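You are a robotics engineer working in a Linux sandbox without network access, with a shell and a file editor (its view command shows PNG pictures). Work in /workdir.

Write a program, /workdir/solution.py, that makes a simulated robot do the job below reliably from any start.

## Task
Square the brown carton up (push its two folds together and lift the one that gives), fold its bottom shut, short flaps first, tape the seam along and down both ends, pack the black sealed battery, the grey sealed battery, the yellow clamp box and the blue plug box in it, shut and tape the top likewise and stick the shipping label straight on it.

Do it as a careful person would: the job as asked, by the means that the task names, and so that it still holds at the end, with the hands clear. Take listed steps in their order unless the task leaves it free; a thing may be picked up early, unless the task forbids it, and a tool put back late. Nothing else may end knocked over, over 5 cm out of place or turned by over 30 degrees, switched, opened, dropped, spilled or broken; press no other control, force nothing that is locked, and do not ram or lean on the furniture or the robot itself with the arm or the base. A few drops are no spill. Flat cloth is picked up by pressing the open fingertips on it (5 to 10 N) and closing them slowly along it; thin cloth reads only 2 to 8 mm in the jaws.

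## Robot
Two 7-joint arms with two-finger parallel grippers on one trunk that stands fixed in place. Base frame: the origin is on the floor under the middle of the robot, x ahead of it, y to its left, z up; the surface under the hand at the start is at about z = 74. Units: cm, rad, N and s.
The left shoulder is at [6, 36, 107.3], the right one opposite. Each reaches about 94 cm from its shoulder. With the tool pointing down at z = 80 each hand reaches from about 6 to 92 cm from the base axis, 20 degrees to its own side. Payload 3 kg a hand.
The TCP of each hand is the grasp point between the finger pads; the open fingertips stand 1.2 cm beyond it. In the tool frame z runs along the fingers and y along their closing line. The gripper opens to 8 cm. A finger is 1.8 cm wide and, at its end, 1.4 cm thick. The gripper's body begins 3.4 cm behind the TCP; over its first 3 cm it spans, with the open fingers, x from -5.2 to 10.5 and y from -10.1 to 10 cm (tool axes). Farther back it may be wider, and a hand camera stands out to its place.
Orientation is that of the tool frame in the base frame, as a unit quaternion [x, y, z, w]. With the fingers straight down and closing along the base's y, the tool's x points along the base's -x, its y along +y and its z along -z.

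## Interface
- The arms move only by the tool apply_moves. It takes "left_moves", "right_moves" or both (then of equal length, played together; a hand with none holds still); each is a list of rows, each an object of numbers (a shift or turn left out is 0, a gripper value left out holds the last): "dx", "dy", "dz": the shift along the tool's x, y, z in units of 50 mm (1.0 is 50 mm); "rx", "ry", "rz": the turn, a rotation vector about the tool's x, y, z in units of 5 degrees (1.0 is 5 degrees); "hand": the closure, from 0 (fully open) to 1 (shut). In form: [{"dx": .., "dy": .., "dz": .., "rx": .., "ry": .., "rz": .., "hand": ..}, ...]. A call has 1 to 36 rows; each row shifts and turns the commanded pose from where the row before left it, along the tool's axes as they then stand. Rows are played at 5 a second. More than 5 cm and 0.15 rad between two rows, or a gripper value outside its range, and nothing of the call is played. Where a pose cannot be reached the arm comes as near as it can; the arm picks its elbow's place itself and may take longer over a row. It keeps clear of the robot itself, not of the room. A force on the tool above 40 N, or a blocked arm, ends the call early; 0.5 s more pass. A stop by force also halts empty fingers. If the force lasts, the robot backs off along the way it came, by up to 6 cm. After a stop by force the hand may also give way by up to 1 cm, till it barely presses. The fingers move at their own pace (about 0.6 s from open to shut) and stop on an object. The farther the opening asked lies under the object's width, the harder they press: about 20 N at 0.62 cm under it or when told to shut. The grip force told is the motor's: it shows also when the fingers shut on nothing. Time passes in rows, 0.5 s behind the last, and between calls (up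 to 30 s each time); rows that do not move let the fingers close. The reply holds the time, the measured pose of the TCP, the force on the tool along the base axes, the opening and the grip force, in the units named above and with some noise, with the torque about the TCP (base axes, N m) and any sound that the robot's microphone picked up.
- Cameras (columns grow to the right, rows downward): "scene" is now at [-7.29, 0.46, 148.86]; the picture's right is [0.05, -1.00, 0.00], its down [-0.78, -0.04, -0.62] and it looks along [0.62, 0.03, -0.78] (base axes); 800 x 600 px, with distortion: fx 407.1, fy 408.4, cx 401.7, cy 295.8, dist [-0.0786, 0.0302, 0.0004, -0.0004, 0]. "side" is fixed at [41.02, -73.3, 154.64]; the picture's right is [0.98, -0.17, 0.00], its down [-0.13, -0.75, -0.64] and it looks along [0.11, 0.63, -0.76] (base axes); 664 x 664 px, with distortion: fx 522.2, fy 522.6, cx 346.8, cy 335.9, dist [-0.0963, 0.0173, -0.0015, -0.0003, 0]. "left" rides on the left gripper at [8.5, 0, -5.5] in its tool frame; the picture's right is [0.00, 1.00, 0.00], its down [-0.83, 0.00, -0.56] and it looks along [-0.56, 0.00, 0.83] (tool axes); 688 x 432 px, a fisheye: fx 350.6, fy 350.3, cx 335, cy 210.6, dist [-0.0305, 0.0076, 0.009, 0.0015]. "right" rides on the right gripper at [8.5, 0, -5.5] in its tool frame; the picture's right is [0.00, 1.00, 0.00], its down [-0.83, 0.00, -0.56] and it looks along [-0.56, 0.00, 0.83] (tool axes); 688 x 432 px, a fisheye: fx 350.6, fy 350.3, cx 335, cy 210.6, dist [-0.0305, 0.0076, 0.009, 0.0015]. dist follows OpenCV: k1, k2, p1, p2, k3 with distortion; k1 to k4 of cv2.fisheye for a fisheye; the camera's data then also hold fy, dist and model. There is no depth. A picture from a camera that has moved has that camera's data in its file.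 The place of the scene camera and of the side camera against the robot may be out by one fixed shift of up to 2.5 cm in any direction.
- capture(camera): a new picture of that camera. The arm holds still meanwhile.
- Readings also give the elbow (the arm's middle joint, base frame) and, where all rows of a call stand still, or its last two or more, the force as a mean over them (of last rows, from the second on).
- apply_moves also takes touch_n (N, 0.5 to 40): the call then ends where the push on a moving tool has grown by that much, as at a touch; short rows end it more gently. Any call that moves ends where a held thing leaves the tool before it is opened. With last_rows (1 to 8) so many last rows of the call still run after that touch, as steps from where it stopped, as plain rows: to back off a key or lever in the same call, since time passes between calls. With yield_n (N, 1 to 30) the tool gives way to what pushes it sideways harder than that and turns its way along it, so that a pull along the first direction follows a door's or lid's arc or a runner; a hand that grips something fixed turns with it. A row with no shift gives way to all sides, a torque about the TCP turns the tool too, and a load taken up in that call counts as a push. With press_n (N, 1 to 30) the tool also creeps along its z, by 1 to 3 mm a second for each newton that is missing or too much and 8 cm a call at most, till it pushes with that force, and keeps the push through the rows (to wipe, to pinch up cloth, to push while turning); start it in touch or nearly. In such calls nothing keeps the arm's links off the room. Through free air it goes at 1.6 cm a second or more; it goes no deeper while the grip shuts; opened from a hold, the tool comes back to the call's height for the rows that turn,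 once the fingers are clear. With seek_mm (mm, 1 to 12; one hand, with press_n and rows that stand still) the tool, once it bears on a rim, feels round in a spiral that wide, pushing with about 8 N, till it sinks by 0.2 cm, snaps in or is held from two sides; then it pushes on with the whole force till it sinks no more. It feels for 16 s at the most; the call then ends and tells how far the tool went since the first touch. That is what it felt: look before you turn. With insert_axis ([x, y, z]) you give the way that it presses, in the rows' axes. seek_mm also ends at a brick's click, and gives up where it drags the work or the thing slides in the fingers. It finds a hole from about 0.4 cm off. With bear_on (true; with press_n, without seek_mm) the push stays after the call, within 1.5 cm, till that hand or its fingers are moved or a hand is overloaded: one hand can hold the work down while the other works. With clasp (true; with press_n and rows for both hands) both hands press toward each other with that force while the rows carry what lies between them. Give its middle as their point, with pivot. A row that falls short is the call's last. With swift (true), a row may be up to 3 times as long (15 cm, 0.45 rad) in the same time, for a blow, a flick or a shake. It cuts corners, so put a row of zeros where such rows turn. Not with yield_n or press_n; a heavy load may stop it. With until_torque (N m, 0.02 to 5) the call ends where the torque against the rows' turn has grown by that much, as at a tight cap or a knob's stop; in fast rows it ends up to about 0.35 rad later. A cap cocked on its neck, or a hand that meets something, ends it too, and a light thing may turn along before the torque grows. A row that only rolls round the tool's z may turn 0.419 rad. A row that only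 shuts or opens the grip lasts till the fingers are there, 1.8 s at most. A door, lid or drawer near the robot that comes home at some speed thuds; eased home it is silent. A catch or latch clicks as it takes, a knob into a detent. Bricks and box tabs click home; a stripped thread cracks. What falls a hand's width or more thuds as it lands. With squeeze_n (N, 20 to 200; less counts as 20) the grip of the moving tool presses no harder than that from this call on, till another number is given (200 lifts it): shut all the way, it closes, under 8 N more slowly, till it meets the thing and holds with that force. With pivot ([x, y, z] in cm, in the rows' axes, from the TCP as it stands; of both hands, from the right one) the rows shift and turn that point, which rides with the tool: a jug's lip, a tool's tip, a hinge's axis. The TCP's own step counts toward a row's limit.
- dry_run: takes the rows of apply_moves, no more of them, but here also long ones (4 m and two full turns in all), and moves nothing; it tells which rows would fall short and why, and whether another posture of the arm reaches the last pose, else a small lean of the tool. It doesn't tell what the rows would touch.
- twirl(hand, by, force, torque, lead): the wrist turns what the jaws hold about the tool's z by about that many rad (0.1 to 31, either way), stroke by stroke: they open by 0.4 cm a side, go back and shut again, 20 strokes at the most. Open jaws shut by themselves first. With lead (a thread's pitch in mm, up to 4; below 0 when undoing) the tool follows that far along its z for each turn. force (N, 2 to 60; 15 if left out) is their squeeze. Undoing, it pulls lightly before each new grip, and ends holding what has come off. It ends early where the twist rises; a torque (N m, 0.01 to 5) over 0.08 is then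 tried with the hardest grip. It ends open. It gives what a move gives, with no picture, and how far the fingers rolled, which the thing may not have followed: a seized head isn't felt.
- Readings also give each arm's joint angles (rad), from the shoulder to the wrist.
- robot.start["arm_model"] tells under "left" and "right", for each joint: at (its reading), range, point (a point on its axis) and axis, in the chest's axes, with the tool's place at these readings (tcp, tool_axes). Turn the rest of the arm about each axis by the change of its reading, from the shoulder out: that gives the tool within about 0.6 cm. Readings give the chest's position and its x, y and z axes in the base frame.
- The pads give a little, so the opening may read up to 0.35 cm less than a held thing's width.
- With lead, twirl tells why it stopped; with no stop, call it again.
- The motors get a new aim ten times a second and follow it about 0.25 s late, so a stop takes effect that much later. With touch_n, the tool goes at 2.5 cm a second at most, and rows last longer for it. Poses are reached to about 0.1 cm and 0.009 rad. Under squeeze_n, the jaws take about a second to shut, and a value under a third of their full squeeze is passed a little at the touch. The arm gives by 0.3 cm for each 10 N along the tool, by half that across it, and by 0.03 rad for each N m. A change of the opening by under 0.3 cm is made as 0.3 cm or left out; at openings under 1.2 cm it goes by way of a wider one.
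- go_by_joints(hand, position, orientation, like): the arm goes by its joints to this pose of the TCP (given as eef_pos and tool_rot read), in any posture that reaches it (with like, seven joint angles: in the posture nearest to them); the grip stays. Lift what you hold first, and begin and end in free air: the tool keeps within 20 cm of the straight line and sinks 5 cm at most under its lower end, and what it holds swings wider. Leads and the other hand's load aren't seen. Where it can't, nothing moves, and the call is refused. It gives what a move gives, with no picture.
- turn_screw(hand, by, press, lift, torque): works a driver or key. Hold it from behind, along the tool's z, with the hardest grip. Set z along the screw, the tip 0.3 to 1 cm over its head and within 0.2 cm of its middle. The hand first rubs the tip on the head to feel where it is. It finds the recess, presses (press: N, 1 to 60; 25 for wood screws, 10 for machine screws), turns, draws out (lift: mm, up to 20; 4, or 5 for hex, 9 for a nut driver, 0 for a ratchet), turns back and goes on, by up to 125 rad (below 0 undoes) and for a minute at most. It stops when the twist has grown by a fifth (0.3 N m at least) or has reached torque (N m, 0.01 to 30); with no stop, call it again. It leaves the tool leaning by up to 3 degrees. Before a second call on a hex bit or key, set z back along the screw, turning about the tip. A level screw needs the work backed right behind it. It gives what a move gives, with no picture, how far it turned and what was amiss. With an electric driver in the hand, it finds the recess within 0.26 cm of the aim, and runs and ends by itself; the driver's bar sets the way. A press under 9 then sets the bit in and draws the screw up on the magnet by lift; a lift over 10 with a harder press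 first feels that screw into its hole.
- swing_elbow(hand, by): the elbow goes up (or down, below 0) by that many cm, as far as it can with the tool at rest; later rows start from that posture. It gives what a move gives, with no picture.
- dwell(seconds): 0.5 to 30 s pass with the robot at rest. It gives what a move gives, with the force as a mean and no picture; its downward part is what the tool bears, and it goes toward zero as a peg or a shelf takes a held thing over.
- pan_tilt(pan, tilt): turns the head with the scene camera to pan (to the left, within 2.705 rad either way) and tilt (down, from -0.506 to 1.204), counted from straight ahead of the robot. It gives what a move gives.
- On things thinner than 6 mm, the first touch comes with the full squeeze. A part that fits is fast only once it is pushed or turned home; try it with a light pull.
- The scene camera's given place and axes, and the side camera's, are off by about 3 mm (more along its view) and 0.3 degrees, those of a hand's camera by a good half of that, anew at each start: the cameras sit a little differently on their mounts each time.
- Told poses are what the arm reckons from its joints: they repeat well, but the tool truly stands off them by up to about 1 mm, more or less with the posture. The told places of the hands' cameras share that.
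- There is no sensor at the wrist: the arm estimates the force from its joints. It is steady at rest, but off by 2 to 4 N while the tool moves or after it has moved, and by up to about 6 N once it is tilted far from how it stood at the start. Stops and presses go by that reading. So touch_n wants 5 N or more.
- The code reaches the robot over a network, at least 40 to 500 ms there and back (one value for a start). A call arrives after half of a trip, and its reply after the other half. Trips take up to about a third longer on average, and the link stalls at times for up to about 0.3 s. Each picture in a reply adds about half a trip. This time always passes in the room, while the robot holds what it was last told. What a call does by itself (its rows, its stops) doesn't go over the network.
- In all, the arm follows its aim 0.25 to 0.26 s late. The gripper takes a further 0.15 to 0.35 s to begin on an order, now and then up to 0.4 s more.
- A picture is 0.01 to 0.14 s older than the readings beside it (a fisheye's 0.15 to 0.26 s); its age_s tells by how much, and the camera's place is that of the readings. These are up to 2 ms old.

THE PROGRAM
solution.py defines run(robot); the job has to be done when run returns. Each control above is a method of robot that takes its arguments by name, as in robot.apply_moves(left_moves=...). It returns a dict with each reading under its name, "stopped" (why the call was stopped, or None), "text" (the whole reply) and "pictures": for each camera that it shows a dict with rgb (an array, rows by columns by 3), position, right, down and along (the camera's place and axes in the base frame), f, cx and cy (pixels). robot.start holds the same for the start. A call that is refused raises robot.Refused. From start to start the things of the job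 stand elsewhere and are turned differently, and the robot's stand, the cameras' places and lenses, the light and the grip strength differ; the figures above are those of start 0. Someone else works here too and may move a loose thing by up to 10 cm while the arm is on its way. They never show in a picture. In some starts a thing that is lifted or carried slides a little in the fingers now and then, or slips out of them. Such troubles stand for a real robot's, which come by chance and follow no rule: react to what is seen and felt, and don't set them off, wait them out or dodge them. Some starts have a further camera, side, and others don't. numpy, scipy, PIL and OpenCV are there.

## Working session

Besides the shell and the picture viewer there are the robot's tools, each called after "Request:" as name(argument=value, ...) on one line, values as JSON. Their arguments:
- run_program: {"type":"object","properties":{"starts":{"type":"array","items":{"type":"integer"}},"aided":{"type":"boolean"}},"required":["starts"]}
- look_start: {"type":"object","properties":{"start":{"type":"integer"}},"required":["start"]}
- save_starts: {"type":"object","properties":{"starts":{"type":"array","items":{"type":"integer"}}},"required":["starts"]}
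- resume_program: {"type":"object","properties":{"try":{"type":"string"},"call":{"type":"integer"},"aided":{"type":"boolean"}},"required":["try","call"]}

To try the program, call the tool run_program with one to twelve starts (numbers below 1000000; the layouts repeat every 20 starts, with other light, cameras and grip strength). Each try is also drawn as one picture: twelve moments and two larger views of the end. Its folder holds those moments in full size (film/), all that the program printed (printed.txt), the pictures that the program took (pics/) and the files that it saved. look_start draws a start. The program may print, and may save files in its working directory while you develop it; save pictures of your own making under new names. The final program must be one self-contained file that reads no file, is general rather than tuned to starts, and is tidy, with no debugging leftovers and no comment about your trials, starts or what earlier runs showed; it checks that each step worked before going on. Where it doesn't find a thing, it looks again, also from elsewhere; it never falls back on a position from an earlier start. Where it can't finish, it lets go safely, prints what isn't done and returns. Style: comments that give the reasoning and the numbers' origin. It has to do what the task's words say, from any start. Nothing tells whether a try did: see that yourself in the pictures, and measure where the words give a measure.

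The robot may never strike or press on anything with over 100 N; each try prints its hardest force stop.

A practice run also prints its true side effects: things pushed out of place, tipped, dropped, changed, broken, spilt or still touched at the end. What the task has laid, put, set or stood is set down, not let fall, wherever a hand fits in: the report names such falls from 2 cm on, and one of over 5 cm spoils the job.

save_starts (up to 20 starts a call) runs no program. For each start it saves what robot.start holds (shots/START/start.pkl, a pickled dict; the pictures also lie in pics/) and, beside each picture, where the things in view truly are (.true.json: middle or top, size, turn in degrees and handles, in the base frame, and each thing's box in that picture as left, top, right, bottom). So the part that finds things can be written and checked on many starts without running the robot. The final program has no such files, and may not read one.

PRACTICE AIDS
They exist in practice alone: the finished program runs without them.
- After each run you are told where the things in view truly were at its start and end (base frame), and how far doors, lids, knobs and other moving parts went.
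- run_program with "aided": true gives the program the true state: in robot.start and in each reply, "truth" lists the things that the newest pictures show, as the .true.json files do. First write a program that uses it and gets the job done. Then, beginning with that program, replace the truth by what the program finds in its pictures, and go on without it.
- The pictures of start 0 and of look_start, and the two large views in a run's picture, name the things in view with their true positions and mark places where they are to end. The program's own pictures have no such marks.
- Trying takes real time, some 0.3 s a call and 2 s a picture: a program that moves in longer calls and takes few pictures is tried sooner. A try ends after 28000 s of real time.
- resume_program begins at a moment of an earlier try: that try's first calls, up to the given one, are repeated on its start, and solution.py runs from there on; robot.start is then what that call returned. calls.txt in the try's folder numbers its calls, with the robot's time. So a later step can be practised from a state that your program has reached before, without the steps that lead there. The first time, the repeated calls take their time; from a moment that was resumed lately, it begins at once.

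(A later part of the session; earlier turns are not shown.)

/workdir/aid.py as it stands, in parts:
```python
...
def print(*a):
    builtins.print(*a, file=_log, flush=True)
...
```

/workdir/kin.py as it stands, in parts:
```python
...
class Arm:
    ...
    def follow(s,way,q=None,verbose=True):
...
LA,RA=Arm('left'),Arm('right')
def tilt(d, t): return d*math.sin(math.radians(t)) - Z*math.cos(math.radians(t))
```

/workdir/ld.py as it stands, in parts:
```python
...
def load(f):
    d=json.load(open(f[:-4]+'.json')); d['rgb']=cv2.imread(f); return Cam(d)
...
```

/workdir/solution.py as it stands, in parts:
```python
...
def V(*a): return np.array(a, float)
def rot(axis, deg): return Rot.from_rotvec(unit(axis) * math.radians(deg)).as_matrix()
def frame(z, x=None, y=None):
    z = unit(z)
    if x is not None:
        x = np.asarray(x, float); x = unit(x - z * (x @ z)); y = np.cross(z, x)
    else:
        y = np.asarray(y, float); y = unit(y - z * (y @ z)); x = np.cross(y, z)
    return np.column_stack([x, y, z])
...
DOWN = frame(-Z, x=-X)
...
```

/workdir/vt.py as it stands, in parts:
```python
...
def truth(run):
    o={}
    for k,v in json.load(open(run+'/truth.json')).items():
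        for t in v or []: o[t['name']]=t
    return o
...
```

```bash
cd /workdir && for r in 016_start15 016_start5; do grep -v '^left_\|^right\|^chest\|^time_s\|^head\|^left j' runs/$r/log.txt | cut -c1-150 | tail -16; echo; done; for r in 018 024 033 034 035 036; do for d in runs/${r}_*; do echo "--- $d"; grep -v '^left_\|^right\|^chest\|^time_s\|^head\|^left j' $d/log.txt | cut -c1-150 | tail -22; done; done
```

```text
 t=81.1 l [50.97, 46.19, 97.44] F[-0.5, -0.2, -0.8] g6.38 r [51.78, -3.21, 92.28] F[-0.6, -2.1, 10.1] g6.42 
100 C[51.7, 12.2, 74.2] y-89 t0 lw=100 rw=100 | [-0.3, 0.0, -1.3] [0.5, -0.2, 11.1] 
132 C[51.7, 11.7, 74.2] y-89 t0 lw=135 rw=135 | [0.6, -1.0, -0.9] [1.1, -0.6, 3.8] 
90 C[51.7, 11.6, 74.2] y-89 t0 lw=92 rw=92 | [1.5, 0.2, 0.4] [-0.9, 1.8, 5.1] 
free C[51.7, 11.6, 74.2] y-89 t0 lw=70 rw=70 | [1.0, -0.2, 0.2] [2.5, 0.2, 2.0] 
again C[51.9, 13.5, 74.2] y-90 t0 lw=63 rw=63 | [1.3, -0.3, -0.4] [2.0, 1.2, 2.4] 
100 C[51.9, 13.5, 74.2] y-90 t0 lw=63 rw=63 | [0.7, -0.9, -0.4] [1.1, 0.7, 0.8] 
137 C[51.9, 25.4, 74.2] y-89 t0 lw=38 rw=38 | [0.3, -0.6, -0.8] [0.5, 0.1, 1.0] 
90 C[51.9, 25.4, 74.2] y-89 t0 lw=38 rw=38 | [-0.5, -0.3, 0.1] [0.1, 0.0, 0.0] 
free C[51.9, 25.4, 74.2] y-89 t0 lw=38 rw=38 | [-0.7, 0.1, 0.8] [2.6, -0.3, 0.8] 
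again C[51.9, 25.4, 74.2] y-89 t0 lw=38 rw=38 | [0.4, 0.7, 1.6] [1.2, 1.0, 0.3] 
100 C[51.9, 25.4, 74.2] y-89 t0 lw=38 rw=38 | [1.0, 0.2, -0.6] [1.3, -1.2, -0.7] 
142 C[51.8, 26.6, 74.2] y-89 t0 lw=34 rw=34 | [1.3, 0.4, -0.8] [0.1, 0.2, 2.4] 
90 C[51.8, 26.6, 74.2] y-89 t0 lw=36 rw=36 | [0.5, -0.3, -0.6] [-0.6, 0.0, 3.0] 
free C[51.8, 26.6, 74.2] y-89 t0 lw=36 rw=36 | [0.9, 0.0, -0.8] [0.3, -0.1, -0.2] 
dwell C[51.8, 26.6, 74.2] y-89 t0 lw=36 rw=36 | [0.8, 0.8, -2.0] [1.4, 2.8, -1.7] 

 t=44.4 l [51.65, 48.47, 97.41] F[-1.4, 0.3, 0.8] g6.38 r [51.75, -0.89, 92.3] F[-1.6, -4.1, 9.5] g6.38 
100 C[51.6, 14.5, 74.2] y-90 t0 lw=101 | [-1.8, 0.7, 0.7] [-1.7, -0.5, 9.5] 
132 C[51.5, 14.1, 74.2] y-90 t0 lw=135 | [-1.3, 0.1, 0.7] [-2.5, -0.9, 2.5] 
90 C[51.5, 13.9, 74.2] y-91 t0 lw=93 | [-1.7, 0.5, 0.5] [-4.0, 0.9, 5.9] 
free C[51.5, 14.0, 74.2] y-90 t0 lw=70 | [-1.4, 0.5, 0.7] [-1.0, 0.0, -1.1] 
again C[51.3, 15.9, 74.2] y-90 t0 lw=62 | [-1.1, 0.0, 0.6] [-1.4, -2.8, 3.4] 
100 C[51.2, 16.0, 74.2] y-90 t0 lw=62 | [-0.3, 0.4, 0.7] [-0.7, -1.0, -0.9] 
137 C[48.9, 27.5, 74.2] y-80 t0 lw=38 | [-0.6, -0.3, 1.1] [-1.1, -1.0, 0.0] 
90 C[48.9, 27.5, 74.2] y-80 t0 lw=38 | [-0.7, 0.5, 1.1] [-2.1, 0.9, 0.0] 
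free C[48.9, 27.5, 74.2] y-80 t0 lw=38 | [-0.9, 0.4, 1.1] [-2.2, -1.0, -0.6] 
again C[48.9, 27.5, 74.2] y-80 t0 lw=38 | [-1.1, -0.4, 0.3] [-2.6, 0.5, -1.2] 
100 C[48.9, 27.5, 74.2] y-80 t0 lw=38 | [-0.5, -0.5, 1.5] [-1.6, -1.1, -0.5] 
142 C[48.3, 28.8, 74.2] y-78 t0 lw=33 | [-0.9, -0.5, 1.1] [-1.6, -0.7, 0.2] 
90 C[48.3, 28.8, 74.2] y-78 t0 lw=35 | [-0.6, -0.1, 0.4] [-1.2, 0.4, -0.7] 
free C[48.3, 28.8, 74.2] y-78 t0 lw=35 | [-0.7, 0.0, 0.5] [-0.5, 0.4, -0.8] 
dwell C[48.3, 28.8, 74.2] y-78 t0 lw=35 | [-0.9, -0.1, 0.2] [-1.5, -0.4, -1.1] 

--- runs/018_start5
near C[51.5, 14.0, 74.2] y-90 t0 lw=92 rw=92 | [0.1, 1.5, 0.4] [-0.3, -0.7, 0.5] 
 t=80.8 l [51.66, 28.34, 82.32] F[0.1, 1.5, 0.4] g7.20 r [51.68, -0.31, 82.39] F[-0.3, -0.7, 0.5] g7.20 
clasp C[51.6, 13.9, 74.2] y-90 t0 lw=90 rw=90 | [0.3, 11.8, 1.7] [0.8, -11.8, 2.0] 
 t=83.4 l [51.68, 27.79, 82.31] F[0.3, 12.1, 1.5] g7.20 r [51.75, 0.27, 82.34] F[0.6, -11.4, 2.1] g7.21 
turn (45, 17.4) C[45.4, 14.0, 85.2] y-90 t45 lw=90 rw=90 | [-0.2, 12.3, -1.1] [-1.1, -11.5, -1.3] 
turn (90, 14.6) C[42.8, 14.1, 88.6] y-90 t91 lw=89 rw=89 | [-1.3, 10.7, 0.3] [0.5, -11.1, -0.6] 
{'centre': [42.9, 14.1, 88.6], 'yaw': -90.0, 'tilt': 91, 'size': [24.0, 10.1, 0.4]}
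down C[42.9, 14.0, 87.7] y-90 t90 lw=90 rw=90 | [-0.1, 11.5, 0.8] [0.1, -11.4, 2.3] 
release C[42.7, 14.1, 87.6] y-90 t90 lw=90 rw=90 | [1.5, 1.3, 0.7] [0.0, 0.2, 0.6] 
away C[42.7, 14.1, 87.6] y-90 t90 lw=90 rw=90 | [-0.3, 0.5, -1.3] [-0.4, -0.7, -0.2] 
dwell C[42.7, 14.1, 87.6] y-90 t90 lw=90 rw=90 | [-0.4, 0.8, -0.8] [-0.2, -0.8, 0.2] 
{'name': 'brown carton', 'centre': [42.7, 14.1, 87.6], 'size': [24.0, 10.1, 0.4], 'yaw': -90.0, 'tilt': 90, 'foot_top_z': [82.6, 92.7]}
{'name': 'brown carton inside', 'top': [51.4, 14.0, 92.1], 'size': [22.8, 15.8], 'yaw': -90.0}
{'name': 'brown carton left wall', 'centre': [51.5, 26.2, 87.6], 'axis': [0.0, 0.0, 1.0], 'pivot': [60.0, 26.0, 87.6], 'now': 90.1}
{'name': 'brown carton right wall', 'centre': [51.4, 1.9, 87.6], 'axis': [0.0, 0.0, 1.0], 'pivot': [42.9, 2.1, 87.6], 'now': 90.1}
{'name': 'brown carton left bottom flap', 'centre': [51.5, 26.2, 96.6], 'handles': [[54.2, 26.2, 100.1]], 'axis': [1.0, 0.0, 0.0], 'pivot': [51.5, 26.
{'name': 'brown carton right bottom flap', 'centre': [51.4, 1.9, 96.6], 'handles': [[48.6, 1.9, 100.1]], 'axis': [-1.0, 0.0, 0.0], 'pivot': [51.4, 1.9
{'name': 'brown carton right top flap', 'centre': [51.4, 1.9, 78.7], 'handles': [[51.4, 1.9, 75.2]], 'axis': [1.0, 0.0, 0.0], 'pivot': [51.4, 1.9, 83.
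{'name': 'brown carton left top flap', 'centre': [51.5, 26.2, 78.7], 'handles': [[51.5, 26.2, 75.2]], 'axis': [-1.0, 0.0, 0.0], 'pivot': [51.5, 26.2, 
{'name': 'brown carton back wall', 'centre': [60.1, 14.0, 87.6], 'axis': [0.0, 0.0, 1.0], 'pivot': [59.9, 2.0, 87.6], 'now': 89.9}
{'name': 'brown carton front bottom flap', 'centre': [42.7, 14.1, 97.0], 'handles': [[42.8, 18.0, 100.5]], 'axis': [0.0, 1.0, 0.0], 'pivot': [42.7, 14
{'name': 'brown carton back bottom flap', 'centre': [60.1, 14.0, 97.0], 'handles': [[60.1, 10.1, 100.5]], 'axis': [0.0, -1.0, 0.0], 'pivot': [60.1, 14
--- runs/024_start5
start  | [0.5, 0.6, 0.1] [-0.1, 0.7, -0.1] 
pinch  | [0.2, 1.1, -0.6] [-2.0, -0.7, -0.8] 
yaw B[50.4, 4.1, 92.1] y-180 w=88 | [-0.1, 1.1, 0.7] [-2.6, -1.2, 2.2] 
out 20 B[60.7, 2.5, 93.9] y180 TILT105 kb=-4 w=87 | [-0.5, 0.9, 1.6] [-3.2, -0.8, 1.5] 
out 40 B[60.8, 1.6, 96.0] y180 TILT125 kb=-4 w=87 | [-1.1, 0.9, 1.0] [-0.5, -0.2, 0.3] 
out 60 B[60.8, 0.0, 97.9] y-180 TILT145 kb=-5 w=86 | [-1.2, 1.3, 0.0] [-0.8, 0.6, -0.5] 
45 B[56.2, -5.3, 93.3] y180 TILT140 kb=36 lb=-8 rb=-1 w=104 | [-6.0, 23.3, 20.2] [4.0, -23.4, -14.5] 
90 B[55.4, -5.2, 92.3] y180 TILT139 kb=29 lb=-7 rb=-1 w=108 | [-0.8, 6.5, 2.7] [0.2, -4.3, -0.4] row 3 (left hand): F passed its limit at 40 N (the re
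100 B[55.0, -5.1, 91.6] y178 TILT136 kb=22 lb=-6 rb=-1 w=111 | [-2.7, 5.0, 5.6] [1.2, -4.7, -0.2] row 5 (left hand): F changed by as much as was asked
held B[55.0, -5.1, 91.6] y178 TILT136 kb=21 lb=-6 rb=-1 w=111 | [-2.7, 6.2, 5.9] [0.8, -6.8, 0.2] 
up B[53.4, -5.6, 90.6] y175 TILT136 ft=-1 kb=17 lb=-7 rb=-1 rt=1 w=121 | [-1.9, 4.9, 6.1] [2.7, -5.8, -0.2] 
45 B[61.9, -3.5, 95.2] y178 TILT146 kb=7 kt=1 lb=-1 rb=-1 rt=1 w=88 | [-0.5, 1.9, 2.5] [-0.9, -1.0, -0.3] 
90 B[68.9, -4.8, 94.4] y177 TILT148 kb=7 lb=-1 rb=-1 w=65 | [-1.5, 0.0, 1.7] [0.4, -0.2, -0.4] 
100 B[68.9, -4.8, 94.3] y177 TILT148 kb=7 lb=-1 rb=-1 w=65 | [-0.5, -0.3, 2.8] [-1.4, -0.6, -0.5] 
110 B[68.9, -4.8, 94.3] y177 TILT148 kb=7 lb=-1 rb=-1 w=65 | [0.3, 0.0, 0.8] [-1.4, -0.5, -0.3] 
117 B[68.9, -4.8, 94.3] y177 TILT148 kb=7 lb=-1 rb=-1 w=65 | [0.4, 0.3, 2.1] [-1.4, -0.5, -0.5] 
held B[68.9, -4.8, 94.3] y177 TILT148 kb=7 lb=-1 rb=-1 w=65 | [0.5, 0.5, 2.0] [-1.7, -0.5, -0.4] 
up B[68.9, -4.8, 94.3] y177 kb=7 lb=-1 rb=-1 w=65 | [-0.5, -0.3, -0.5] [-0.5, 0.1, -0.4] 
--- runs/033_start5
over B[49.4, 4.1, 92.1] y-180 fb=-32 kb=49 kt=1 lb=86 rb=89 w=88 | [-0.5, 0.3, 1.1] [-0.9, 0.0, -1.3] 
down B[49.4, 3.8, 92.1] y-180 fb=-32 kb=88 kt=3 lb=90 rb=90 w=88 | [-0.7, 0.1, 0.8] [-1.6, -0.4, 4.2] 
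press B[49.4, 4.0, 92.1] y-180 fb=-32 ft=2 kb=90 kt=2 lb=90 rb=90 w=88 | [-0.6, 0.0, 0.8] [-2.0, -0.2, 8.6] 
(-30, -15, 0) B[49.4, 4.0, 92.1] y-180 fb=-2 ft=2 kb=90 kt=2 lb=90 rb=90 w=88 | [-0.6, 4.6, 0.0] [-2.8, -1.2, 9.6] 
(15, 30) B[49.4, 3.8, 92.1] y-180 fb=28 ft=1 kb=90 kt=3 lb=90 rb=90 w=88 | [-1.4, 4.0, 1.4] [-2.2, -2.5, 6.4] 
(45, 60) B[49.5, 3.2, 92.1] y180 fb=54 kb=90 kt=6 lb=90 rb=90 w=88 | [0.2, 8.1, 3.8] [-1.8, -4.0, 6.3] 
(75, 88) B[49.5, 3.3, 92.1] y180 fb=87 kb=90 kt=6 lb=90 rb=90 w=88 | [2.4, 3.5, 5.8] [0.5, -1.3, 8.2] 
held B[49.5, 3.3, 92.1] y180 fb=87 kb=90 kt=6 lb=90 rb=90 w=88 | [2.3, 3.5, 5.5] [0.3, -1.4, 8.2] 
free B[49.4, 3.5, 92.1] y179 fb=50 kb=53 kt=2 lb=89 rb=89 w=87 | [0.1, 0.5, -1.3] [-0.7, 0.6, -0.5] 
free B[49.4, 3.5, 92.1] y179 fb=50 kb=53 kt=2 lb=89 rb=89 | [-0.3, -0.1, 0.5] [-1.7, 0.5, -1.5] 
--- runs/034_start5
left B[49.4, 4.0, 92.1] y179 fb=87 kb=86 lb=90 rb=90 | [0.6, -0.8, 7.5] [-2.0, -0.3, 0.0] 
press B[49.4, 3.6, 92.1] y180 fb=90 kb=90 kt=2 lb=90 rb=90 | [-4.8, 0.5, 20.4] [-1.5, -0.5, -1.0] 
 t=230.7 l [42.08, 3.01, 94.33] F[-4.8, 0.5, 20.4] g7.92 r [46.03, -35.32, 76.95] F[-1.5, -0.5, -1.0] g2.18 
there B[49.4, 3.7, 92.1] y180 fb=90 kb=90 lb=90 rb=90 w=87 | [-4.4, 1.7, 14.3] [6.4, 0.5, -0.8] 
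[15.61945449  0.01762129 14.24625348] {'centre': [59.7, 3.6, 102.2], 'yaw': 0.0, 'tilt': 90, 'size': [30.7, 12.5, 5.8], 'handles': [[52.4, 3.6, 108.3]
touch fb=90 kb=90 kt=3 lb=90 rb=90 w=87 | [-4.6, 2.1, 19.9] [1.0, -0.7, -4.2] row 4 (right hand): F changed by as much as was asked; the 
    [15.48 -0.04 -4.22] [0.31, -0.14, 0.49] [59.3, 3.5, 102.4]
still B[49.4, 3.7, 92.1] y180 fb=90 kb=90 kt=2 lb=90 rb=90 | [-1.9, 0.6, 13.3] [1.6, -0.4, -1.7] 
    [15.51 -0.   -4.23] [0.15, -0.22, 0.5] [59.2, 3.5, 102.4]
up1 B[49.4, 3.6, 92.1] y180 fb=90 kb=90 kt=3 lb=90 rb=90 | [-3.7, -0.7, 14.8] [2.0, -0.9, -3.2] 
    [14.24 -0.13 -2.55] [0.18, 0.12, 0.52] [58.9, 3.5, 104.4]
up2 fb=90 kb=90 kt=3 lb=90 rb=90 | [-3.9, 0.0, 20.8] [0.9, -0.4, -4.1] 
    [14.09 -0.1  -0.06] [0.09, 0.21, 0.61] [58.8, 3.5, 106.9]
corner B[49.4, 3.7, 92.1] y180 fb=90 kb=90 kt=2 lb=90 rb=90 | [-2.4, -0.8, 14.4] [2.0, 0.3, 0.4] 
    [12.41 -0.03  1.16] [0.19, -0.6, 0.54] [56.8, 3.6, 108.0]
8 B[49.4, 3.6, 92.1] y180 fb=90 kb=90 kt=2 lb=90 rb=90 | [-4.1, 2.3, 19.9] [1.8, -1.2, 5.0] 
    [ 8.37 -0.05  1.34] [-0.13, -0.77, 0.84] [52.7, 3.5, 108.2]
3 B[49.4, 3.6, 92.1] y180 fb=90 kb=90 kt=2 lb=90 rb=90 | [-3.2, 2.2, 18.8] [0.7, -1.2, 2.7] 
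    [ 3.27 -0.04  1.34] [0.24, -0.5, 0.51] [47.6, 3.5, 108.2]
[{'name': 'red tape gun', 'centre': [47.6, 3.5, 108.2], 'size': [30.7, 12.5, 5.8], 'yaw': 0.0, 'tilt': 90, 'foot_top_z': [92.3, 124.1], 'handles': [[4
--- runs/035_start5
-12 B[49.4, 3.2, 92.1] y180 fb=90 ft=-1 kb=90 lb=90 rb=90 | [-1.8, 2.1, 16.4] [-0.6, -0.2, -1.7] 
    [-12.03   0.     1.25] [0.06, -0.23, 0.51] [29.6, 3.7, 106.9]
corner B[49.4, 3.2, 92.1] y180 fb=90 ft=-1 kb=90 kt=5 rb=90 | [-1.3, 2.6, 16.4] [-5.4, -0.1, 9.4] 
    [-12.77   0.07   1.11] [-0.15, -1.14, 0.34] [26.8, 3.8, 105.3]
down B[49.4, 3.2, 92.1] y180 fb=90 ft=-1 kb=90 kt=5 rb=90 | [-1.1, 1.5, 15.9] [-2.8, -0.3, 10.2] 
    [-12.25   0.28  -3.34] [0.05, -2.1, 0.4] [27.1, 3.8, 102.0]
45 B[49.4, 3.2, 92.1] y180 fb=90 ft=-1 kb=90 kt=5 rb=90 | [-1.3, 2.3, 15.9] [-2.5, 0.3, 11.6] 
    [-11.96   0.31  -3.41] [0.17, -2.09, 0.58] [30.5, 3.8, 104.1]
[('heard', 'rip')]
38 B[49.4, 3.2, 92.1] y180 fb=90 ft=-1 kb=90 kt=5 rb=90 | [-1.2, 2.2, 16.2] [-2.5, -1.4, 12.4] 
    [-11.77   0.38  -3.39] [0.41, -2.32, 0.47] [32.5, 3.9, 105.0]
[]
32 B[49.4, 3.2, 92.1] y180 fb=90 ft=-1 kb=90 kt=5 rb=90 | [-0.6, 1.5, 15.8] [-2.0, 0.0, 15.2] 
    [-11.55   0.42  -3.45] [0.01, -2.23, 0.34] [34.3, 3.9, 105.7]
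[('heard', 'rip')]
26 B[49.4, 3.2, 92.1] y180 fb=90 ft=-1 kb=90 kt=5 rb=90 | [-0.1, 1.4, 15.3] [-1.8, 0.0, 19.4] 
    [-11.31   0.5   -3.34] [0.2, -2.8, 0.64] [36.1, 3.9, 106.2]
[]
off B[49.4, 3.2, 92.1] y180 fb=90 ft=-1 kb=90 kt=5 rb=90 | [-1.2, 1.9, 16.1] [2.6, -0.8, 11.7] 
    [-13.48   0.26  -3.76] [0.11, -2.36, 0.71] [33.1, 3.8, 105.7]
off2 B[49.4, 3.2, 92.1] y180 fb=90 ft=-1 kb=90 kt=5 rb=90 | [-0.9, 2.0, 16.1] [1.4, -0.5, 1.0] 
    [-16.55   0.04  -2.6 ] [0.3, -0.64, 0.75] [30.8, 3.7, 106.7]
--- runs/036_start5
-5 [-4.5  0.2  1.3] lean 21 [-4.7  0.2  1.1] [2.2, -0.1, 6.1] -0.33 rip, rip 
-12 [-12.1   0.1   1.1] lean 51 [-11.9   0.1   1.2] [1.1, 0.1, 0.4] -0.09 rip, rip, rip 
corner [-13.7   0.2  -1. ] lean 55 [-13.8   0.1  -1.1] [-0.4, -0.1, -3.4] 0.18 None 
in [-13.4   0.2  -1.9] lean 53 [-13.7   0.2  -2.1] [-3.7, 0.5, -3.1] 0.62 None 
d3 [-13.4   0.1  -3.8] lean 54 [-13.5   0.1  -4.1] [-3.4, 0.2, -3.1] 0.77 rip 
down [-13.4   0.2  -5.8] lean 54 [-13.5   0.2  -6.1] [-3.2, 0.0, -2.8] 0.81 None 
48 [-13.4   0.2  -5.8] lean 46 [-13.6   0.1  -6. ] [-4.1, -1.4, -4.6] 0.76 None 
42 [-13.4   0.2  -5.8] lean 40 [-13.7   0.1  -6. ] [-5.6, 0.4, -4.0] 1.01 snap 
38 [-13.6   0.1  -5.8] lean 37 [-13.7   0.1  -5.9] [-5.3, -0.5, -3.2] 1.07 None 
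34 [-13.6   0.2  -5.6] lean 32 [-13.9   0.1  -5.8] [-9.9, -0.5, 0.6] 1.05 None 
30 [-13.8   0.3  -5.5] lean 27 [-14.4   0.2  -5.7] [-14.6, 0.2, 6.8] 1.19 None 
off [-14.8   0.1  -5.6] lean 29 [-15.3   0.   -5.9] [0.0, -1.4, -5.1] 0.24 None 
off2 [-16.9   0.1  -3.2] lean 29 [-17.3   0.   -3.4] [-0.1, -0.3, -4.7] 0.45 None 
off3 [-17.8  -7.9  -0.2] lean 29 [-18.3  -8.   -0.5] [0.1, -1.2, -4.1] 0.33 None 
 B[49.7, 3.2, 92.1] y180 fb=90 kb=90 rb=90 | [3.3, 0.7, 15.8] [0.1, -1.2, -4.1] 
```

```bash
cd /workdir && for r in 033 036; do echo "------ $r"; awk '/^def run/,0' runs/${r}_start5/solution.py; done;  for r in 047 048 049; do for d in runs/${r}_*; do echo "--- $d"; cut -c1-190 $d/log.txt | tail -22; done; done; cat runs/049_start5/printed.txt | tail -20
```

```text
------ 033
def run(robot):
    b = Bot(robot); HL=18.65; H=18.3; b.snap('side'); c,yaw=box(b)
    def P(a,r=6.8):
        a=math.radians(a); R=frame(tilt(-Y,40),x=Y)
        return at(c+2*X+Y*(8.68-r*math.sin(a)+.18*math.cos(a))+Z*(HL+r*math.cos(a)+.18*math.sin(a)),R,(-.9 if a<math.radians(50) else .9,0,1.2))
    Re=frame(tilt(Y,30),x=-Y)
    def Q(h,y=-3): return at(c+y*Y+Z*(HL+.18+h),Re,(.9,0,1.2))
    b.go(right=[Q(10,-6),Q(6,-3.5)],step=3); sb(b,'over')
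    b.go(right=[Q(3,-3.5),Q(.2,-3.)],step=.8); sb(b,'down')
    r=b.go(right=[b.cmd['right']]*5, press_n=8, bear_on=True); sb(b,'press')
    for a in ((-30,-15,0),(15,30),(45,60),(75,88)):
        r=b.go(left=[P(k,6.8 if k<50 else 6) for k in a],step=1); sb(b,a)
        if r['stopped']: return
    b.take(robot.dwell(seconds=5)); sb(b,'held','scene side')
    seq=[(70,6),(52,6),(30,7),(10,10),(0,16)]
    b.cmd['right']=b.pose('right')
    b.go(left=[P(*a) for a in seq],right=[Q(h,y) for h,y in ((1,-3),(3,-3.5),(6,-5),(9,-7),(12,-9))],step=2); sb(b,'free')
    b.go(right=(V(45,-30,100),DOWN),left=(V(45,25,108),frame(-Z,x=Y-X)),step=4.5,turn=8); sb(b,'free','scene side')
------ 036
def run(robot):
    b = Bot(robot); top=18.83; c=V(49.1,3.4,74); b.snap('scene')
    def Gp(x,h,l=8,y=0): return gunpose(c+x*X+y*Y+(top+h)*Z,n=-l)
    def go(t,*w,**k):
        r=b.go(right=list(w),**{**dict(step=.6,turn=3),**k}); print(t,np.round(roller(b)-c-top*Z,1),*gtrue(b,c+top*Z),b.last['right_force'],b.last['right_wrist_torque'][1],r.get('heard'),r['stopped'] or ''); return r
    go(-5,Gp(-5,1.05,20),step=.8)
    go(-12,Gp(-12.3,1.1,50),step=.8)
    go('corner',Gp(-13.2,.9,52),Gp(-13.9,0,55),Gp(-13.8,-.8,55))
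    go('in',Gp(-13.2,-1.5,55))
    go('d3',Gp(-13.2,-3.5,55))
    go('down',Gp(-13.2,-5.5,55))
    for l in (48,42,38,34,30):
        if go(l,Gp(-13.2,-5.5,l),turn=2)['stopped']: break
    go('off',Gp(-15,-5.5,30))
    go('off2',Gp(-17,-3,30))
    go('off3',Gp(-18,0,30,-8),step=1); b.snap('scene'); sb(b)
--- runs/047_start5
SHORT ['right hand out of reach, approached as far as the arm can: row 24 (row 24: the arm is stretched; short by 2.0 cm and 0.122 rad)']
--- runs/048_start5
in {'centre': [70.5, -25.0, 81.5], 'yaw': -90.0, 'tilt': 0, 'size': [7.6, 11.4, 0.0]} 4.23 [-5.3 -0.9 -0.2] 
30 {'centre': [70.8, -25.0, 82.6], 'yaw': -90.0, 'tilt': 0, 'size': [7.6, 11.4, 0.0]} 4.19 [-0.4 -0.2 -1.3] 
shut {'centre': [71.5, -25.0, 83.2], 'yaw': -90.0, 'tilt': 1, 'size': [7.6, 11.4, 0.0]} 0.03 [-0.4  0.8 -0.3] 
up {'centre': [69.0, -25.0, 93.6], 'yaw': -90.0, 'tilt': 69, 'size': [7.6, 11.4, 0.0]} 0.03 [-0.6 -0.3  0.3] 
{'centre': [73.1, -25.0, 77.7], 'yaw': -90.0, 'tilt': 0, 'size': [12.0, 11.8, 7.5]}
over {'centre': [50.6, -0.9, 92.6], 'yaw': -90.0, 'tilt': 67, 'size': [7.6, 11.4, 0.0]} 0.03 [-0.4 -0.3 -2.7] 
(-1.5, 9) {'centre': [50.6, -1.0, 89.2], 'yaw': -90.0, 'tilt': 35, 'size': [7.6, 11.4, 0.0]} 0.01 [-0.5 -0.5 -1.1] 
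(-2.5, 6) {'centre': [51.1, -0.9, 87.7], 'yaw': -90.0, 'tilt': 35, 'size': [7.6, 11.4, 0.0]} 0.01 [-0.2 -0.3 -0.3] 
(-3.5, 3.3) {'centre': [50.5, -0.9, 86.3], 'yaw': -90.0, 'tilt': 5, 'size': [7.6, 11.4, 0.0]} 0.03 [-0.1 -0.3 -1.1] 
left {'centre': [50.4, -0.9, 86.3], 'yaw': -90.0, 'tilt': 3, 'size': [7.6, 11.4, 0.0]} 0.03 [ 1.5 -0.4 -5.4] 
--- runs/049_start5
over {'centre': [53.3, -0.9, 93.1], 'yaw': -90.0, 'tilt': 58, 'size': [7.6, 11.4, 0.0]} 0.03 [-0.4 -0.8 -1.1] 
laid {'centre': [50.5, -0.9, 86.3], 'yaw': -90.0, 'tilt': 5, 'size': [7.6, 11.4, 0.0]} 0.03 [ 1.1  1.4 -0.6] 
open {'centre': [49.7, -0.9, 85.9], 'yaw': -90.0, 'tilt': 16, 'size': [7.6, 11.4, 0.0]} 7.53 [-1.4  0.1 -1. ] 
low {'centre': [49.6, -0.9, 85.7], 'yaw': -90.0, 'tilt': 14, 'size': [7.6, 11.4, 0.0]} 7.55 [1.6 0.7 2.1] 
 t=642.7 l [49.53, 21.4, 100.03] F[0.0, 0.3, 0.8] g4.20 r [48.25, -0.9, 86.0] F[-1.8, 0.5, 2.4] g7.52 stopped in row 4 (right hand): the force on the tool changed by as much as was asked; th
press {'centre': [49.6, -0.9, 85.7], 'yaw': -90.0, 'tilt': 14, 'size': [7.6, 11.4, 0.0]} 7.52 [-1.8  0.5  2.4] 
back {'centre': [49.4, -0.9, 84.5], 'yaw': -90.0, 'tilt': 0, 'size': [7.6, 11.4, 0.0]} 7.53 [-0.3 -0.7 -2. ] 
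press2 {'centre': [49.4, -0.9, 84.5], 'yaw': -90.0, 'tilt': 0, 'size': [7.6, 11.4, 0.0]} 7.5 [-2.3 -1.   0.1] 
back {'centre': [49.4, -0.9, 84.5], 'yaw': -90.0, 'tilt': 0, 'size': [7.6, 11.4, 0.0]} 7.53 [-0.4  0.6 -0.4] 
press3 {'centre': [49.4, -0.9, 84.5], 'yaw': -90.0, 'tilt': 0, 'size': [7.6, 11.4, 0.0]} 7.52 [-2.3  0.2  1.3] 
done {'centre': [49.4, -0.9, 84.5], 'yaw': -90.0, 'tilt': 0, 'size': [7.6, 11.4, 0.0]} 7.53 [-2.5 -1.1 -2.3] 
```

```bash
cd /workdir && cat e13.py; cat runs/050_start0/printed.txt | head -20; ls runs/050_start0 runs/050_start0/pics; python3 -c "
import json
T=json.load(open('runs/050_start0/truth.json'))
for k,v in T.items():
    print(k,len(v or []))
for t in list(T.values())[0]: print({k:v for k,v in t.items() if k!='box'})
"
```

```text
def run(robot):
    b = Bot(robot); out={}
    b.take(robot.pan_tilt(pan=0.0,tilt=0.9))
    def snap(tag,c):
        p=b.snap(c); out[tag+c]=b.last.get('truth')
    b.go(left=(V(42,42,110),frame(-Z,x=Y-X)),right=(V(42,-42,110),frame(-Z,x=-Y-X)),step=4.5,turn=8); snap('a','scene'); b.show()
    b.go(left=look_pose(V(45,36,120),V(58,30,74),-X),right=look_pose(V(42,-22,120),V(55,-18,74),-X),step=4.5,turn=8); snap('b','left'); snap('b','right'); b.show()
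    print(b.last['left_joint angles'],b.last['right_joint angles'])
    b.go(left=look_pose(V(48,28,116),V(52,4,78),Y),right=look_pose(V(48,-22,116),V(52,4,78),-Y),step=4.5,turn=8); snap('c','left'); snap('c','right'); snap('c','scene'); b.show()
    print(b.last['left_joint angles'],b.last['right_joint angles'])
    json.dump(out,open('truth.json','w'))
runs/050_start0:
calls.txt
film
film.png
log.txt
pics
printed.txt
solution.py
truth.json

runs/050_start0/pics:
000_left.json
000_left.png
000_right.json
000_right.png
000_scene.json
000_scene.png
000_side.json
000_side.png
003_scene.json
003_scene.png
005_left.json
005_left.png
006_right.json
006_right.png
009_left.json
009_left.png
010_right.json
010_right.png
011_scene.json
011_scene.png
ascene 14
bleft 16
bright 16
cleft 16
cright 16
cscene 16
{'name': 'brown carton', 'centre': [43.2, -5.8, 74.2], 'size': [24.0, 10.1, 0.4], 'yaw': -82.0, 'tilt': 0, 'foot_top_z': [74.0, 74.3]}
{'name': 'black sealed battery', 'centre': [40.6, 14.4, 76.9], 'size': [9.7, 4.3, 5.8], 'yaw': 77.0, 'tilt': 0, 'foot_top_z': [74.0, 79.8]}
{'name': 'brown carton inside', 'top': [38.8, -6.5, 82.8], 'size': [22.8, 15.8], 'yaw': -82.0}
{'name': 'grey sealed battery', 'centre': [58.9, 22.3, 76.9], 'size': [9.7, 2.5, 5.8], 'yaw': -57.0, 'tilt': 0, 'foot_top_z': [74.0, 79.8]}
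{'name': 'yellow clamp box', 'centre': [48.5, 32.6, 76.0], 'size': [8.5, 5.0, 4.0], 'yaw': 30.0, 'tilt': 0, 'foot_top_z': [74.0, 78.0]}
{'name': 'blue plug box', 'centre': [66.3, 3.9, 76.2], 'size': [8.0, 4.5, 4.5], 'yaw': 57.0, 'tilt': 0, 'foot_top_z': [74.0, 78.5]}
{'name': 'shipping label', 'centre': [72.8, -38.3, 81.5], 'size': [7.6, 11.4, 0.0], 'yaw': -95.0, 'tilt': 0, 'foot_top_z': [81.4, 81.6]}
{'name': 'red tape gun', 'centre': [50.1, -49.4, 76.9], 'size': [30.7, 12.5, 5.8], 'yaw': 31.0, 'tilt': 0, 'foot_top_z': [74.0, 79.8], 'handles': [[43.0, -55.8, 76.9]]}
{'name': 'brown carton right bottom flap', 'centre': [37.3, -27.4, 74.5], 'handles': [[33.4, -25.2, 74.4]], 'moves': 'turns', 'axis': [-0.14, 0.99, -0.03], 'pivot': [41.5, -26.8, 74.5], 'now': -0.0, 'shut_open': [90.0, 0.0]}
{'name': 'brown carton right wall', 'centre': [46.2, -26.2, 74.5], 'moves': 'turns', 'axis': [-0.99, -0.14, 0.0], 'pivot': [44.9, -17.7, 74.3], 'now': 2.0, 'shut_open': [90.0, 0.0]}
{'name': 'brown carton back bottom flap', 'centre': [36.4, -24.0, 75.2], 'handles': [[33.5, -28.4, 75.2]], 'moves': 'turns', 'axis': [0.14, -0.99, 0.0], 'pivot': [40.7, -23.4, 75.2], 'now': 0.0, 'shut_open': [90.0, 0.0]}
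{'name': 'brown carton back wall', 'centre': [45.7, -22.7, 75.2], 'moves': 'turns', 'axis': [-0.99, -0.14, 0.0], 'pivot': [47.4, -34.5, 75.0], 'now': 178.0, 'shut_open': [90.0, 0.0]}
{'name': 'brown carton right top flap', 'centre': [55.1, -24.8, 74.5], 'handles': [[58.5, -24.3, 74.5]], 'moves': 'turns', 'axis': [0.14, -0.99, 0.03], 'pivot': [50.8, -25.5, 74.5], 'now': -0.0, 'shut_open': [90.0, 0.0]}
{'name': 'brown carton back top flap', 'centre': [55.0, -21.3, 75.2], 'handles': [[58.4, -20.8, 75.2]], 'moves': 'turns', 'axis': [-0.14, 0.99, 0.0], 'pivot': [50.7, -21.9, 75.2], 'now': 0.0, 'shut_open': [90.0, 0.0]}
```

View /workdir/start0/pics/000_scene.png

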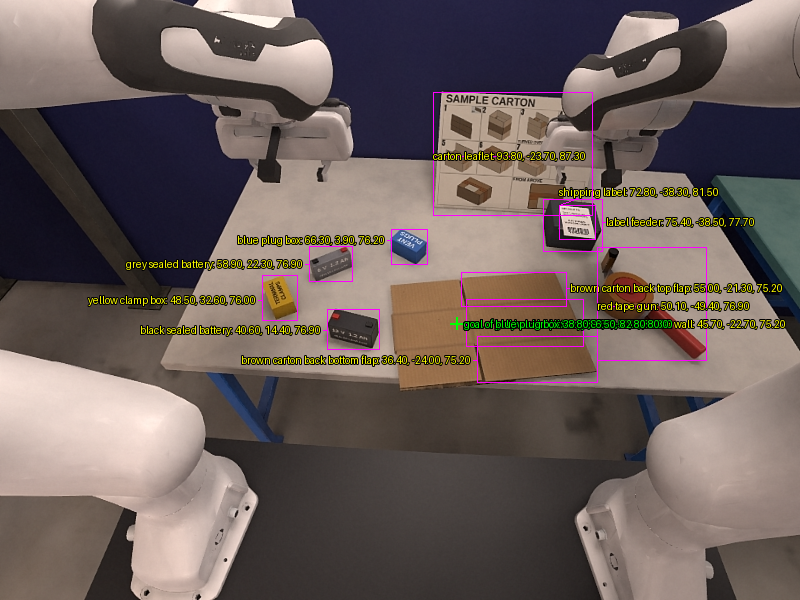

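```bash
cd /workdir && cat runs/050_start0/calls.txt | head; grep -h "commanded pose now" runs/*/log.txt runs/*/printed.txt 2>/dev/null | grep -o "the force on the tool.*" | sort | uniq -c | sort -rn | head -5; grep -l dry_run runs/*/solution.py | head; grep -h -A12 "dry" runs/00[2-5]_start0/printed.txt | head -40; python3 - <<'E'
import json,glob
for s in range(20):
    o={}
    for f in glob.glob('shots/%d/pics/*.true.json'%s):
        d=json.load(open(f)); d=d if isinstance(d,list) else d.get('things',d)
        for t in d: o[t['name']]=t
    g=lambda n:(o[n]['centre'][:2],o[n]['yaw']) if n in o else None
    print(s,g('brown carton'),'L',g('shipping label'),'G',g('red tape gun'),'F',g('carton leaflet'))
E
```

```text
1 1.2 s pan_tilt
2 3.3 s apply_moves
3 3.5 s capture
4 6.3 s apply_moves
5 6.6 s capture
6 6.9 s capture
7 11.0 s apply_moves
8 11.2 s capture
9 11.6 s capture
10 11.9 s capture
     29 the force on the tool changed by as much as was asked; the commanded pose now lies on the row's line, as far along as the tool got
runs/021_start5/solution.py
0 ([43.2, -5.8], -82.0) L ([72.8, -38.3], -95.0) G ([50.1, -49.4], 31.0) F ([93.8, -23.7], -91.0)
1 ([43.1, 8.4], -83.0) L ([63.0, -34.0], -91.0) G ([39.4, -34.7], 34.0) F ([83.1, 4.3], -83.0)
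2 ([44.3, 8.2], -74.0) L ([67.0, -28.1], -86.0) G None F ([87.6, 2.9], -91.0)
3 ([39.1, 5.9], -95.0) L ([61.1, -36.6], -86.0) G None F ([85.9, -13.5], -93.0)
4 ([53.6, 3.1], -123.0) L ([65.6, -29.2], -90.0) G None F None
5 ([49.0, 13.3], -86.0) L ([70.5, -25.0], -90.0) G None F ([92.9, 0.0], -90.0)
6 None L ([70.5, -35.0], -90.0) G None F None
7 ([36.7, 10.8], -91.0) L ([61.0, -37.5], -94.0) G None F None
8 None L ([77.0, -22.1], -92.0) G None F None
9 ([44.5, 19.1], -46.0) L ([62.4, -23.1], -90.0) G None F None
10 ([54.7, -9.1], -102.0) L ([77.0, -44.8], -89.0) G None F None
11 ([43.7, 6.8], -93.0) L ([62.0, -25.7], -76.0) G None F None
12 ([35.6, -3.0], -73.0) L ([62.7, -37.7], -93.0) G ([39.6, -44.1], 36.0) F ([78.8, -4.7], -85.0)
13 ([36.8, 6.6], -91.0) L ([60.5, -35.0], -90.0) G None F ([82.9, -10.0], -90.0)
14 ([42.2, 1.2], 13.0) L ([62.6, -27.6], -91.0) G None F None
15 ([46.3, 2.1], -61.0) L ([67.6, -39.8], -93.0) G None F None
16 ([51.6, 8.9], -57.0) L ([71.3, -21.8], -90.0) G ([49.5, -35.6], 35.0) F ([94.6, 7.1], -94.0)
17 ([58.0, 8.5], -90.0) L ([75.5, -30.0], -90.0) G ([54.5, -35.6], 35.0) F None
18 ([58.0, -1.5], -90.0) L ([75.5, -40.0], -90.0) G None F None
19 ([38.3, 12.3], -77.0) L ([67.2, -30.6], -94.0) G None F ([83.7, -0.4], -87.0)
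```

```bash
cd /workdir && cat > k5.py <<'E'
from kin import *
for sg in (1,-1):
  for (x,y,a) in ((72.8,-38.3,-5),(61,-37.5,-4),(77,-22,-2),(77,-44.8,1),(62,-25.7,14),(60.5,-35,0),(77,-22,-14)):
    f=rot(Z,a)@X; s=rot(Z,a)@Y*sg; e=V(x,y,81.5)-5.7*f
    R=frame(tilt(f,27),x=s)
    w=[(V(42,-42,110),DOWN),(e+12*Z-3*f,R),(e+2*Z-3*f,R),(e+3*Z+2*f,R),(e+17*Z+2*f,R),(V(53,3,97),frame(tilt(X,40),x=sg*Y)),(V(48.5,3,88),frame(tilt(X,27),x=sg*Y)),(V(48,3,86),frame(tilt(X,-4),x=sg*Y)),(V(42,3,86),frame(tilt(X,-4),x=sg*Y))]
    o=RA.follow(w,verbose=False); print(sg,x,y,a,'err',o[:,0].max().round(1),'margins',o[1:,2].round(2))
E
python3 k5.py; grep -B1 -A6 dry_run runs/021_start5/solution.py | head -30; head -30 runs/021_start5/log.txt | cut -c1-400
```

```text
1 72.8 -38.3 -5 err 0.0 margins [0.44 0.42 0.47 0.57 0.4  0.43 0.45 0.43]
1 61 -37.5 -4 err 4.5 margins [0.25 0.01 0.   0.   0.   0.4  0.46 0.46]
1 77 -22 -2 err 0.0 margins [0.24 0.45 0.61 0.54 0.41 0.43 0.45 0.43]
1 77 -44.8 1 err 0.0 margins [0.48 0.55 0.61 0.72 0.4  0.42 0.45 0.43]
1 62 -25.7 14 err 0.6 margins [0.3  0.16 0.25 0.46 0.   0.18 0.42 0.42]
1 60.5 -35 0 err 0.0 margins [0.24 0.18 0.24 0.22 0.   0.44 0.46 0.46]
1 77 -22 -14 err 0.0 margins [0.   0.41 0.56 0.51 0.43 0.44 0.45 0.43]
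-1 72.8 -38.3 -5 err 0.0 margins [0.46 0.42 0.47 0.58 0.67 0.79 0.8  0.78]
-1 61 -37.5 -4 err 0.0 margins [0.26 0.35 0.52 0.4  0.38 0.54 0.43 0.6 ]
-1 77 -22 -2 err 0.0 margins [0.47 0.6  0.65 0.76 0.83 0.79 0.79 0.78]
-1 77 -44.8 1 err 0.0 margins [0.47 0.52 0.57 0.68 0.67 0.78 0.78 0.78]
-1 62 -25.7 14 err 0.0 margins [0.28 0.37 0.5  0.48 0.48 0.76 0.76 0.78]
-1 60.5 -35 0 err 0.0 margins [0.24 0.32 0.53 0.39 0.38 0.59 0.46 0.6 ]
-1 77 -22 -14 err 0.0 margins [0.47 0.76 0.8  0.87 0.84 0.79 0.8  0.78]
    r=b.still(n=5); b.show()
    print(robot.dry_run(right_moves=b.rows(b.pose('right'),[F(-12,7.8)])))
start B[52.0, 14.6, 92.1] y-3 w=93 | [-0.5, 1.2, 0.3] [-0.7, -0.9, -0.9] 
(array([ 63.61,  13.99, 104.98]), array([[-1.00030109e-06, -9.99999000e-01,  1.41442574e-03],
       [-9.99999000e-01, -1.00030109e-06, -1.41442574e-03],
       [ 1.41442574e-03, -1.41442574e-03, -9.99997999e-01]])) (array([ 67.25799628,  15.14124961, 101.28625443]), array([[ 0.        , -1.        , -0.        ],
       [-0.96592583,  0.        , -0.25881905],
       [ 0.25881905,  0.        , -0.96592583]]))
time_s: 113.7
left_eef_pos: [49.95, 42.11, 108.01]
left_tool_rot: [-0.001, 0.966, -0.26, 0.0]
left_force: [-0.2, 0.6, 0.0]
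left_wrist_torque: [-0.12, -0.06, -0.12]
left_finger_gap: 7.2
left_finger_force: 0.0
left_joint angles: [-1.311, -0.363, 0.888, 2.281, 0.744, 1.442, -0.723]
left_elbow: [10.5, 28.21, 138.69]
right_eef_pos: [64.71, 14.35, 104.81]
right_tool_rot: [0.707, -0.706, 0.028, 0.025]
right_force: [-1.6, 0.2, -0.8]
right_wrist_torque: [0.22, -0.39, -0.08]
right_finger_gap: 3.23
right_finger_force: 0.2
right_joint angles: [0.728, 1.054, -0.009, 0.466, -0.051, 1.667, -0.853]
right_elbow: [29.59, -15.07, 115.71]
right hand out of reach, approached as far as the arm can: row 1 (row 1: the arm is stretched; short by 0.3 cm and 0.017 rad)
right joints allow a turn about the tool's z of: [2.967, -2.793]
chest position: [0.01, 0.03, 107.3]
chest axes: [[1.0, 0.0, 0.0], [0.0, 1.0, -0.0001], [0.0, 0.0001, 1.0]]
head pan, tilt: [0.194, 0.815]
['stopped', 'text', 'time_s', 'left_eef_pos', 'left_tool_rot', 'left_force', 'left_wrist_torque', 'left_finger_gap', 'left_finger_force', 'left_joint angles', 'left_elbow', 'right_eef_pos', 'right_tool_rot', 'right_force', 'right_wrist_torque', 'right_finger_gap', 'right_finger_force', 'right_joint angles', 'right_elbow', 'right hand out of reach, approached as far as the arm can', "right joints a
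 t=115.3 l [49.96, 42.07, 108.02] F[0.0, 0.3, 0.0] g7.20 r [64.68, 14.26, 104.79] F[-1.4, -0.4, -0.6] g3.23 
```

```bash
cd /workdir && tail -n +31 runs/021_start5/log.txt | cut -c1-900; grep -h "commanded pose" runs/*/log.txt runs/*/printed.txt 2>/dev/null | grep -o "stopped in.*\|row [0-9].*" | sed 's/row [0-9]*//' | cut -c1-330 | sort | uniq -c | sort -rn | head -8
```

```text
{'stopped': None, 'text': 'right hand would fall short: row 1 (row 1: the arm is stretched; short by 4.4 cm and 0.175 rad; no clear posture reaches the last pose from here; it does with the tool turned by [0.367, -0.367, 0.087] rad about the base axes)', 'right hand would fall short': 'row 1 (row 1: the arm is stretched; short by 4.4 cm and 0.175 rad; no clear posture reaches the last pose from here; it does with the tool turned by [0.367, -0.367, 0.087] rad about the base axes)', 'truth': [{'name': 'brown carton', 'centre': [51.4, 6.0, 87.6], 'size': [24.0, 10.1, 0.4], 'yaw': -3.0, 'tilt': 90, 'foot_top_z': [82.6, 92.7]}, {'name': 'black sealed battery', 'centre': [76.0, 48.1, 76.9], 'size': [9.7, 4.3, 5.8], 'yaw': 180.0, 'tilt': 0, 'foot_top_z': [74.0, 79.8]}, {'name': 'brown carton inside', 'top': [52.0, 14.6, 92.1], 'size': [22.8, 15.8], 'yaw': -3.0}, {'name': 'grey sealed battery', 
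     21 stopped in  (right hand): the force on the tool changed by as much as was asked; the commanded pose now lies on the row's line, as far along as the tool got
      8 stopped in  (left hand): the force on the tool changed by as much as was asked; the commanded pose now lies on the row's line, as far along as the tool got
      2  (right hand): F changed by as much as was asked; the commanded pose now l
```

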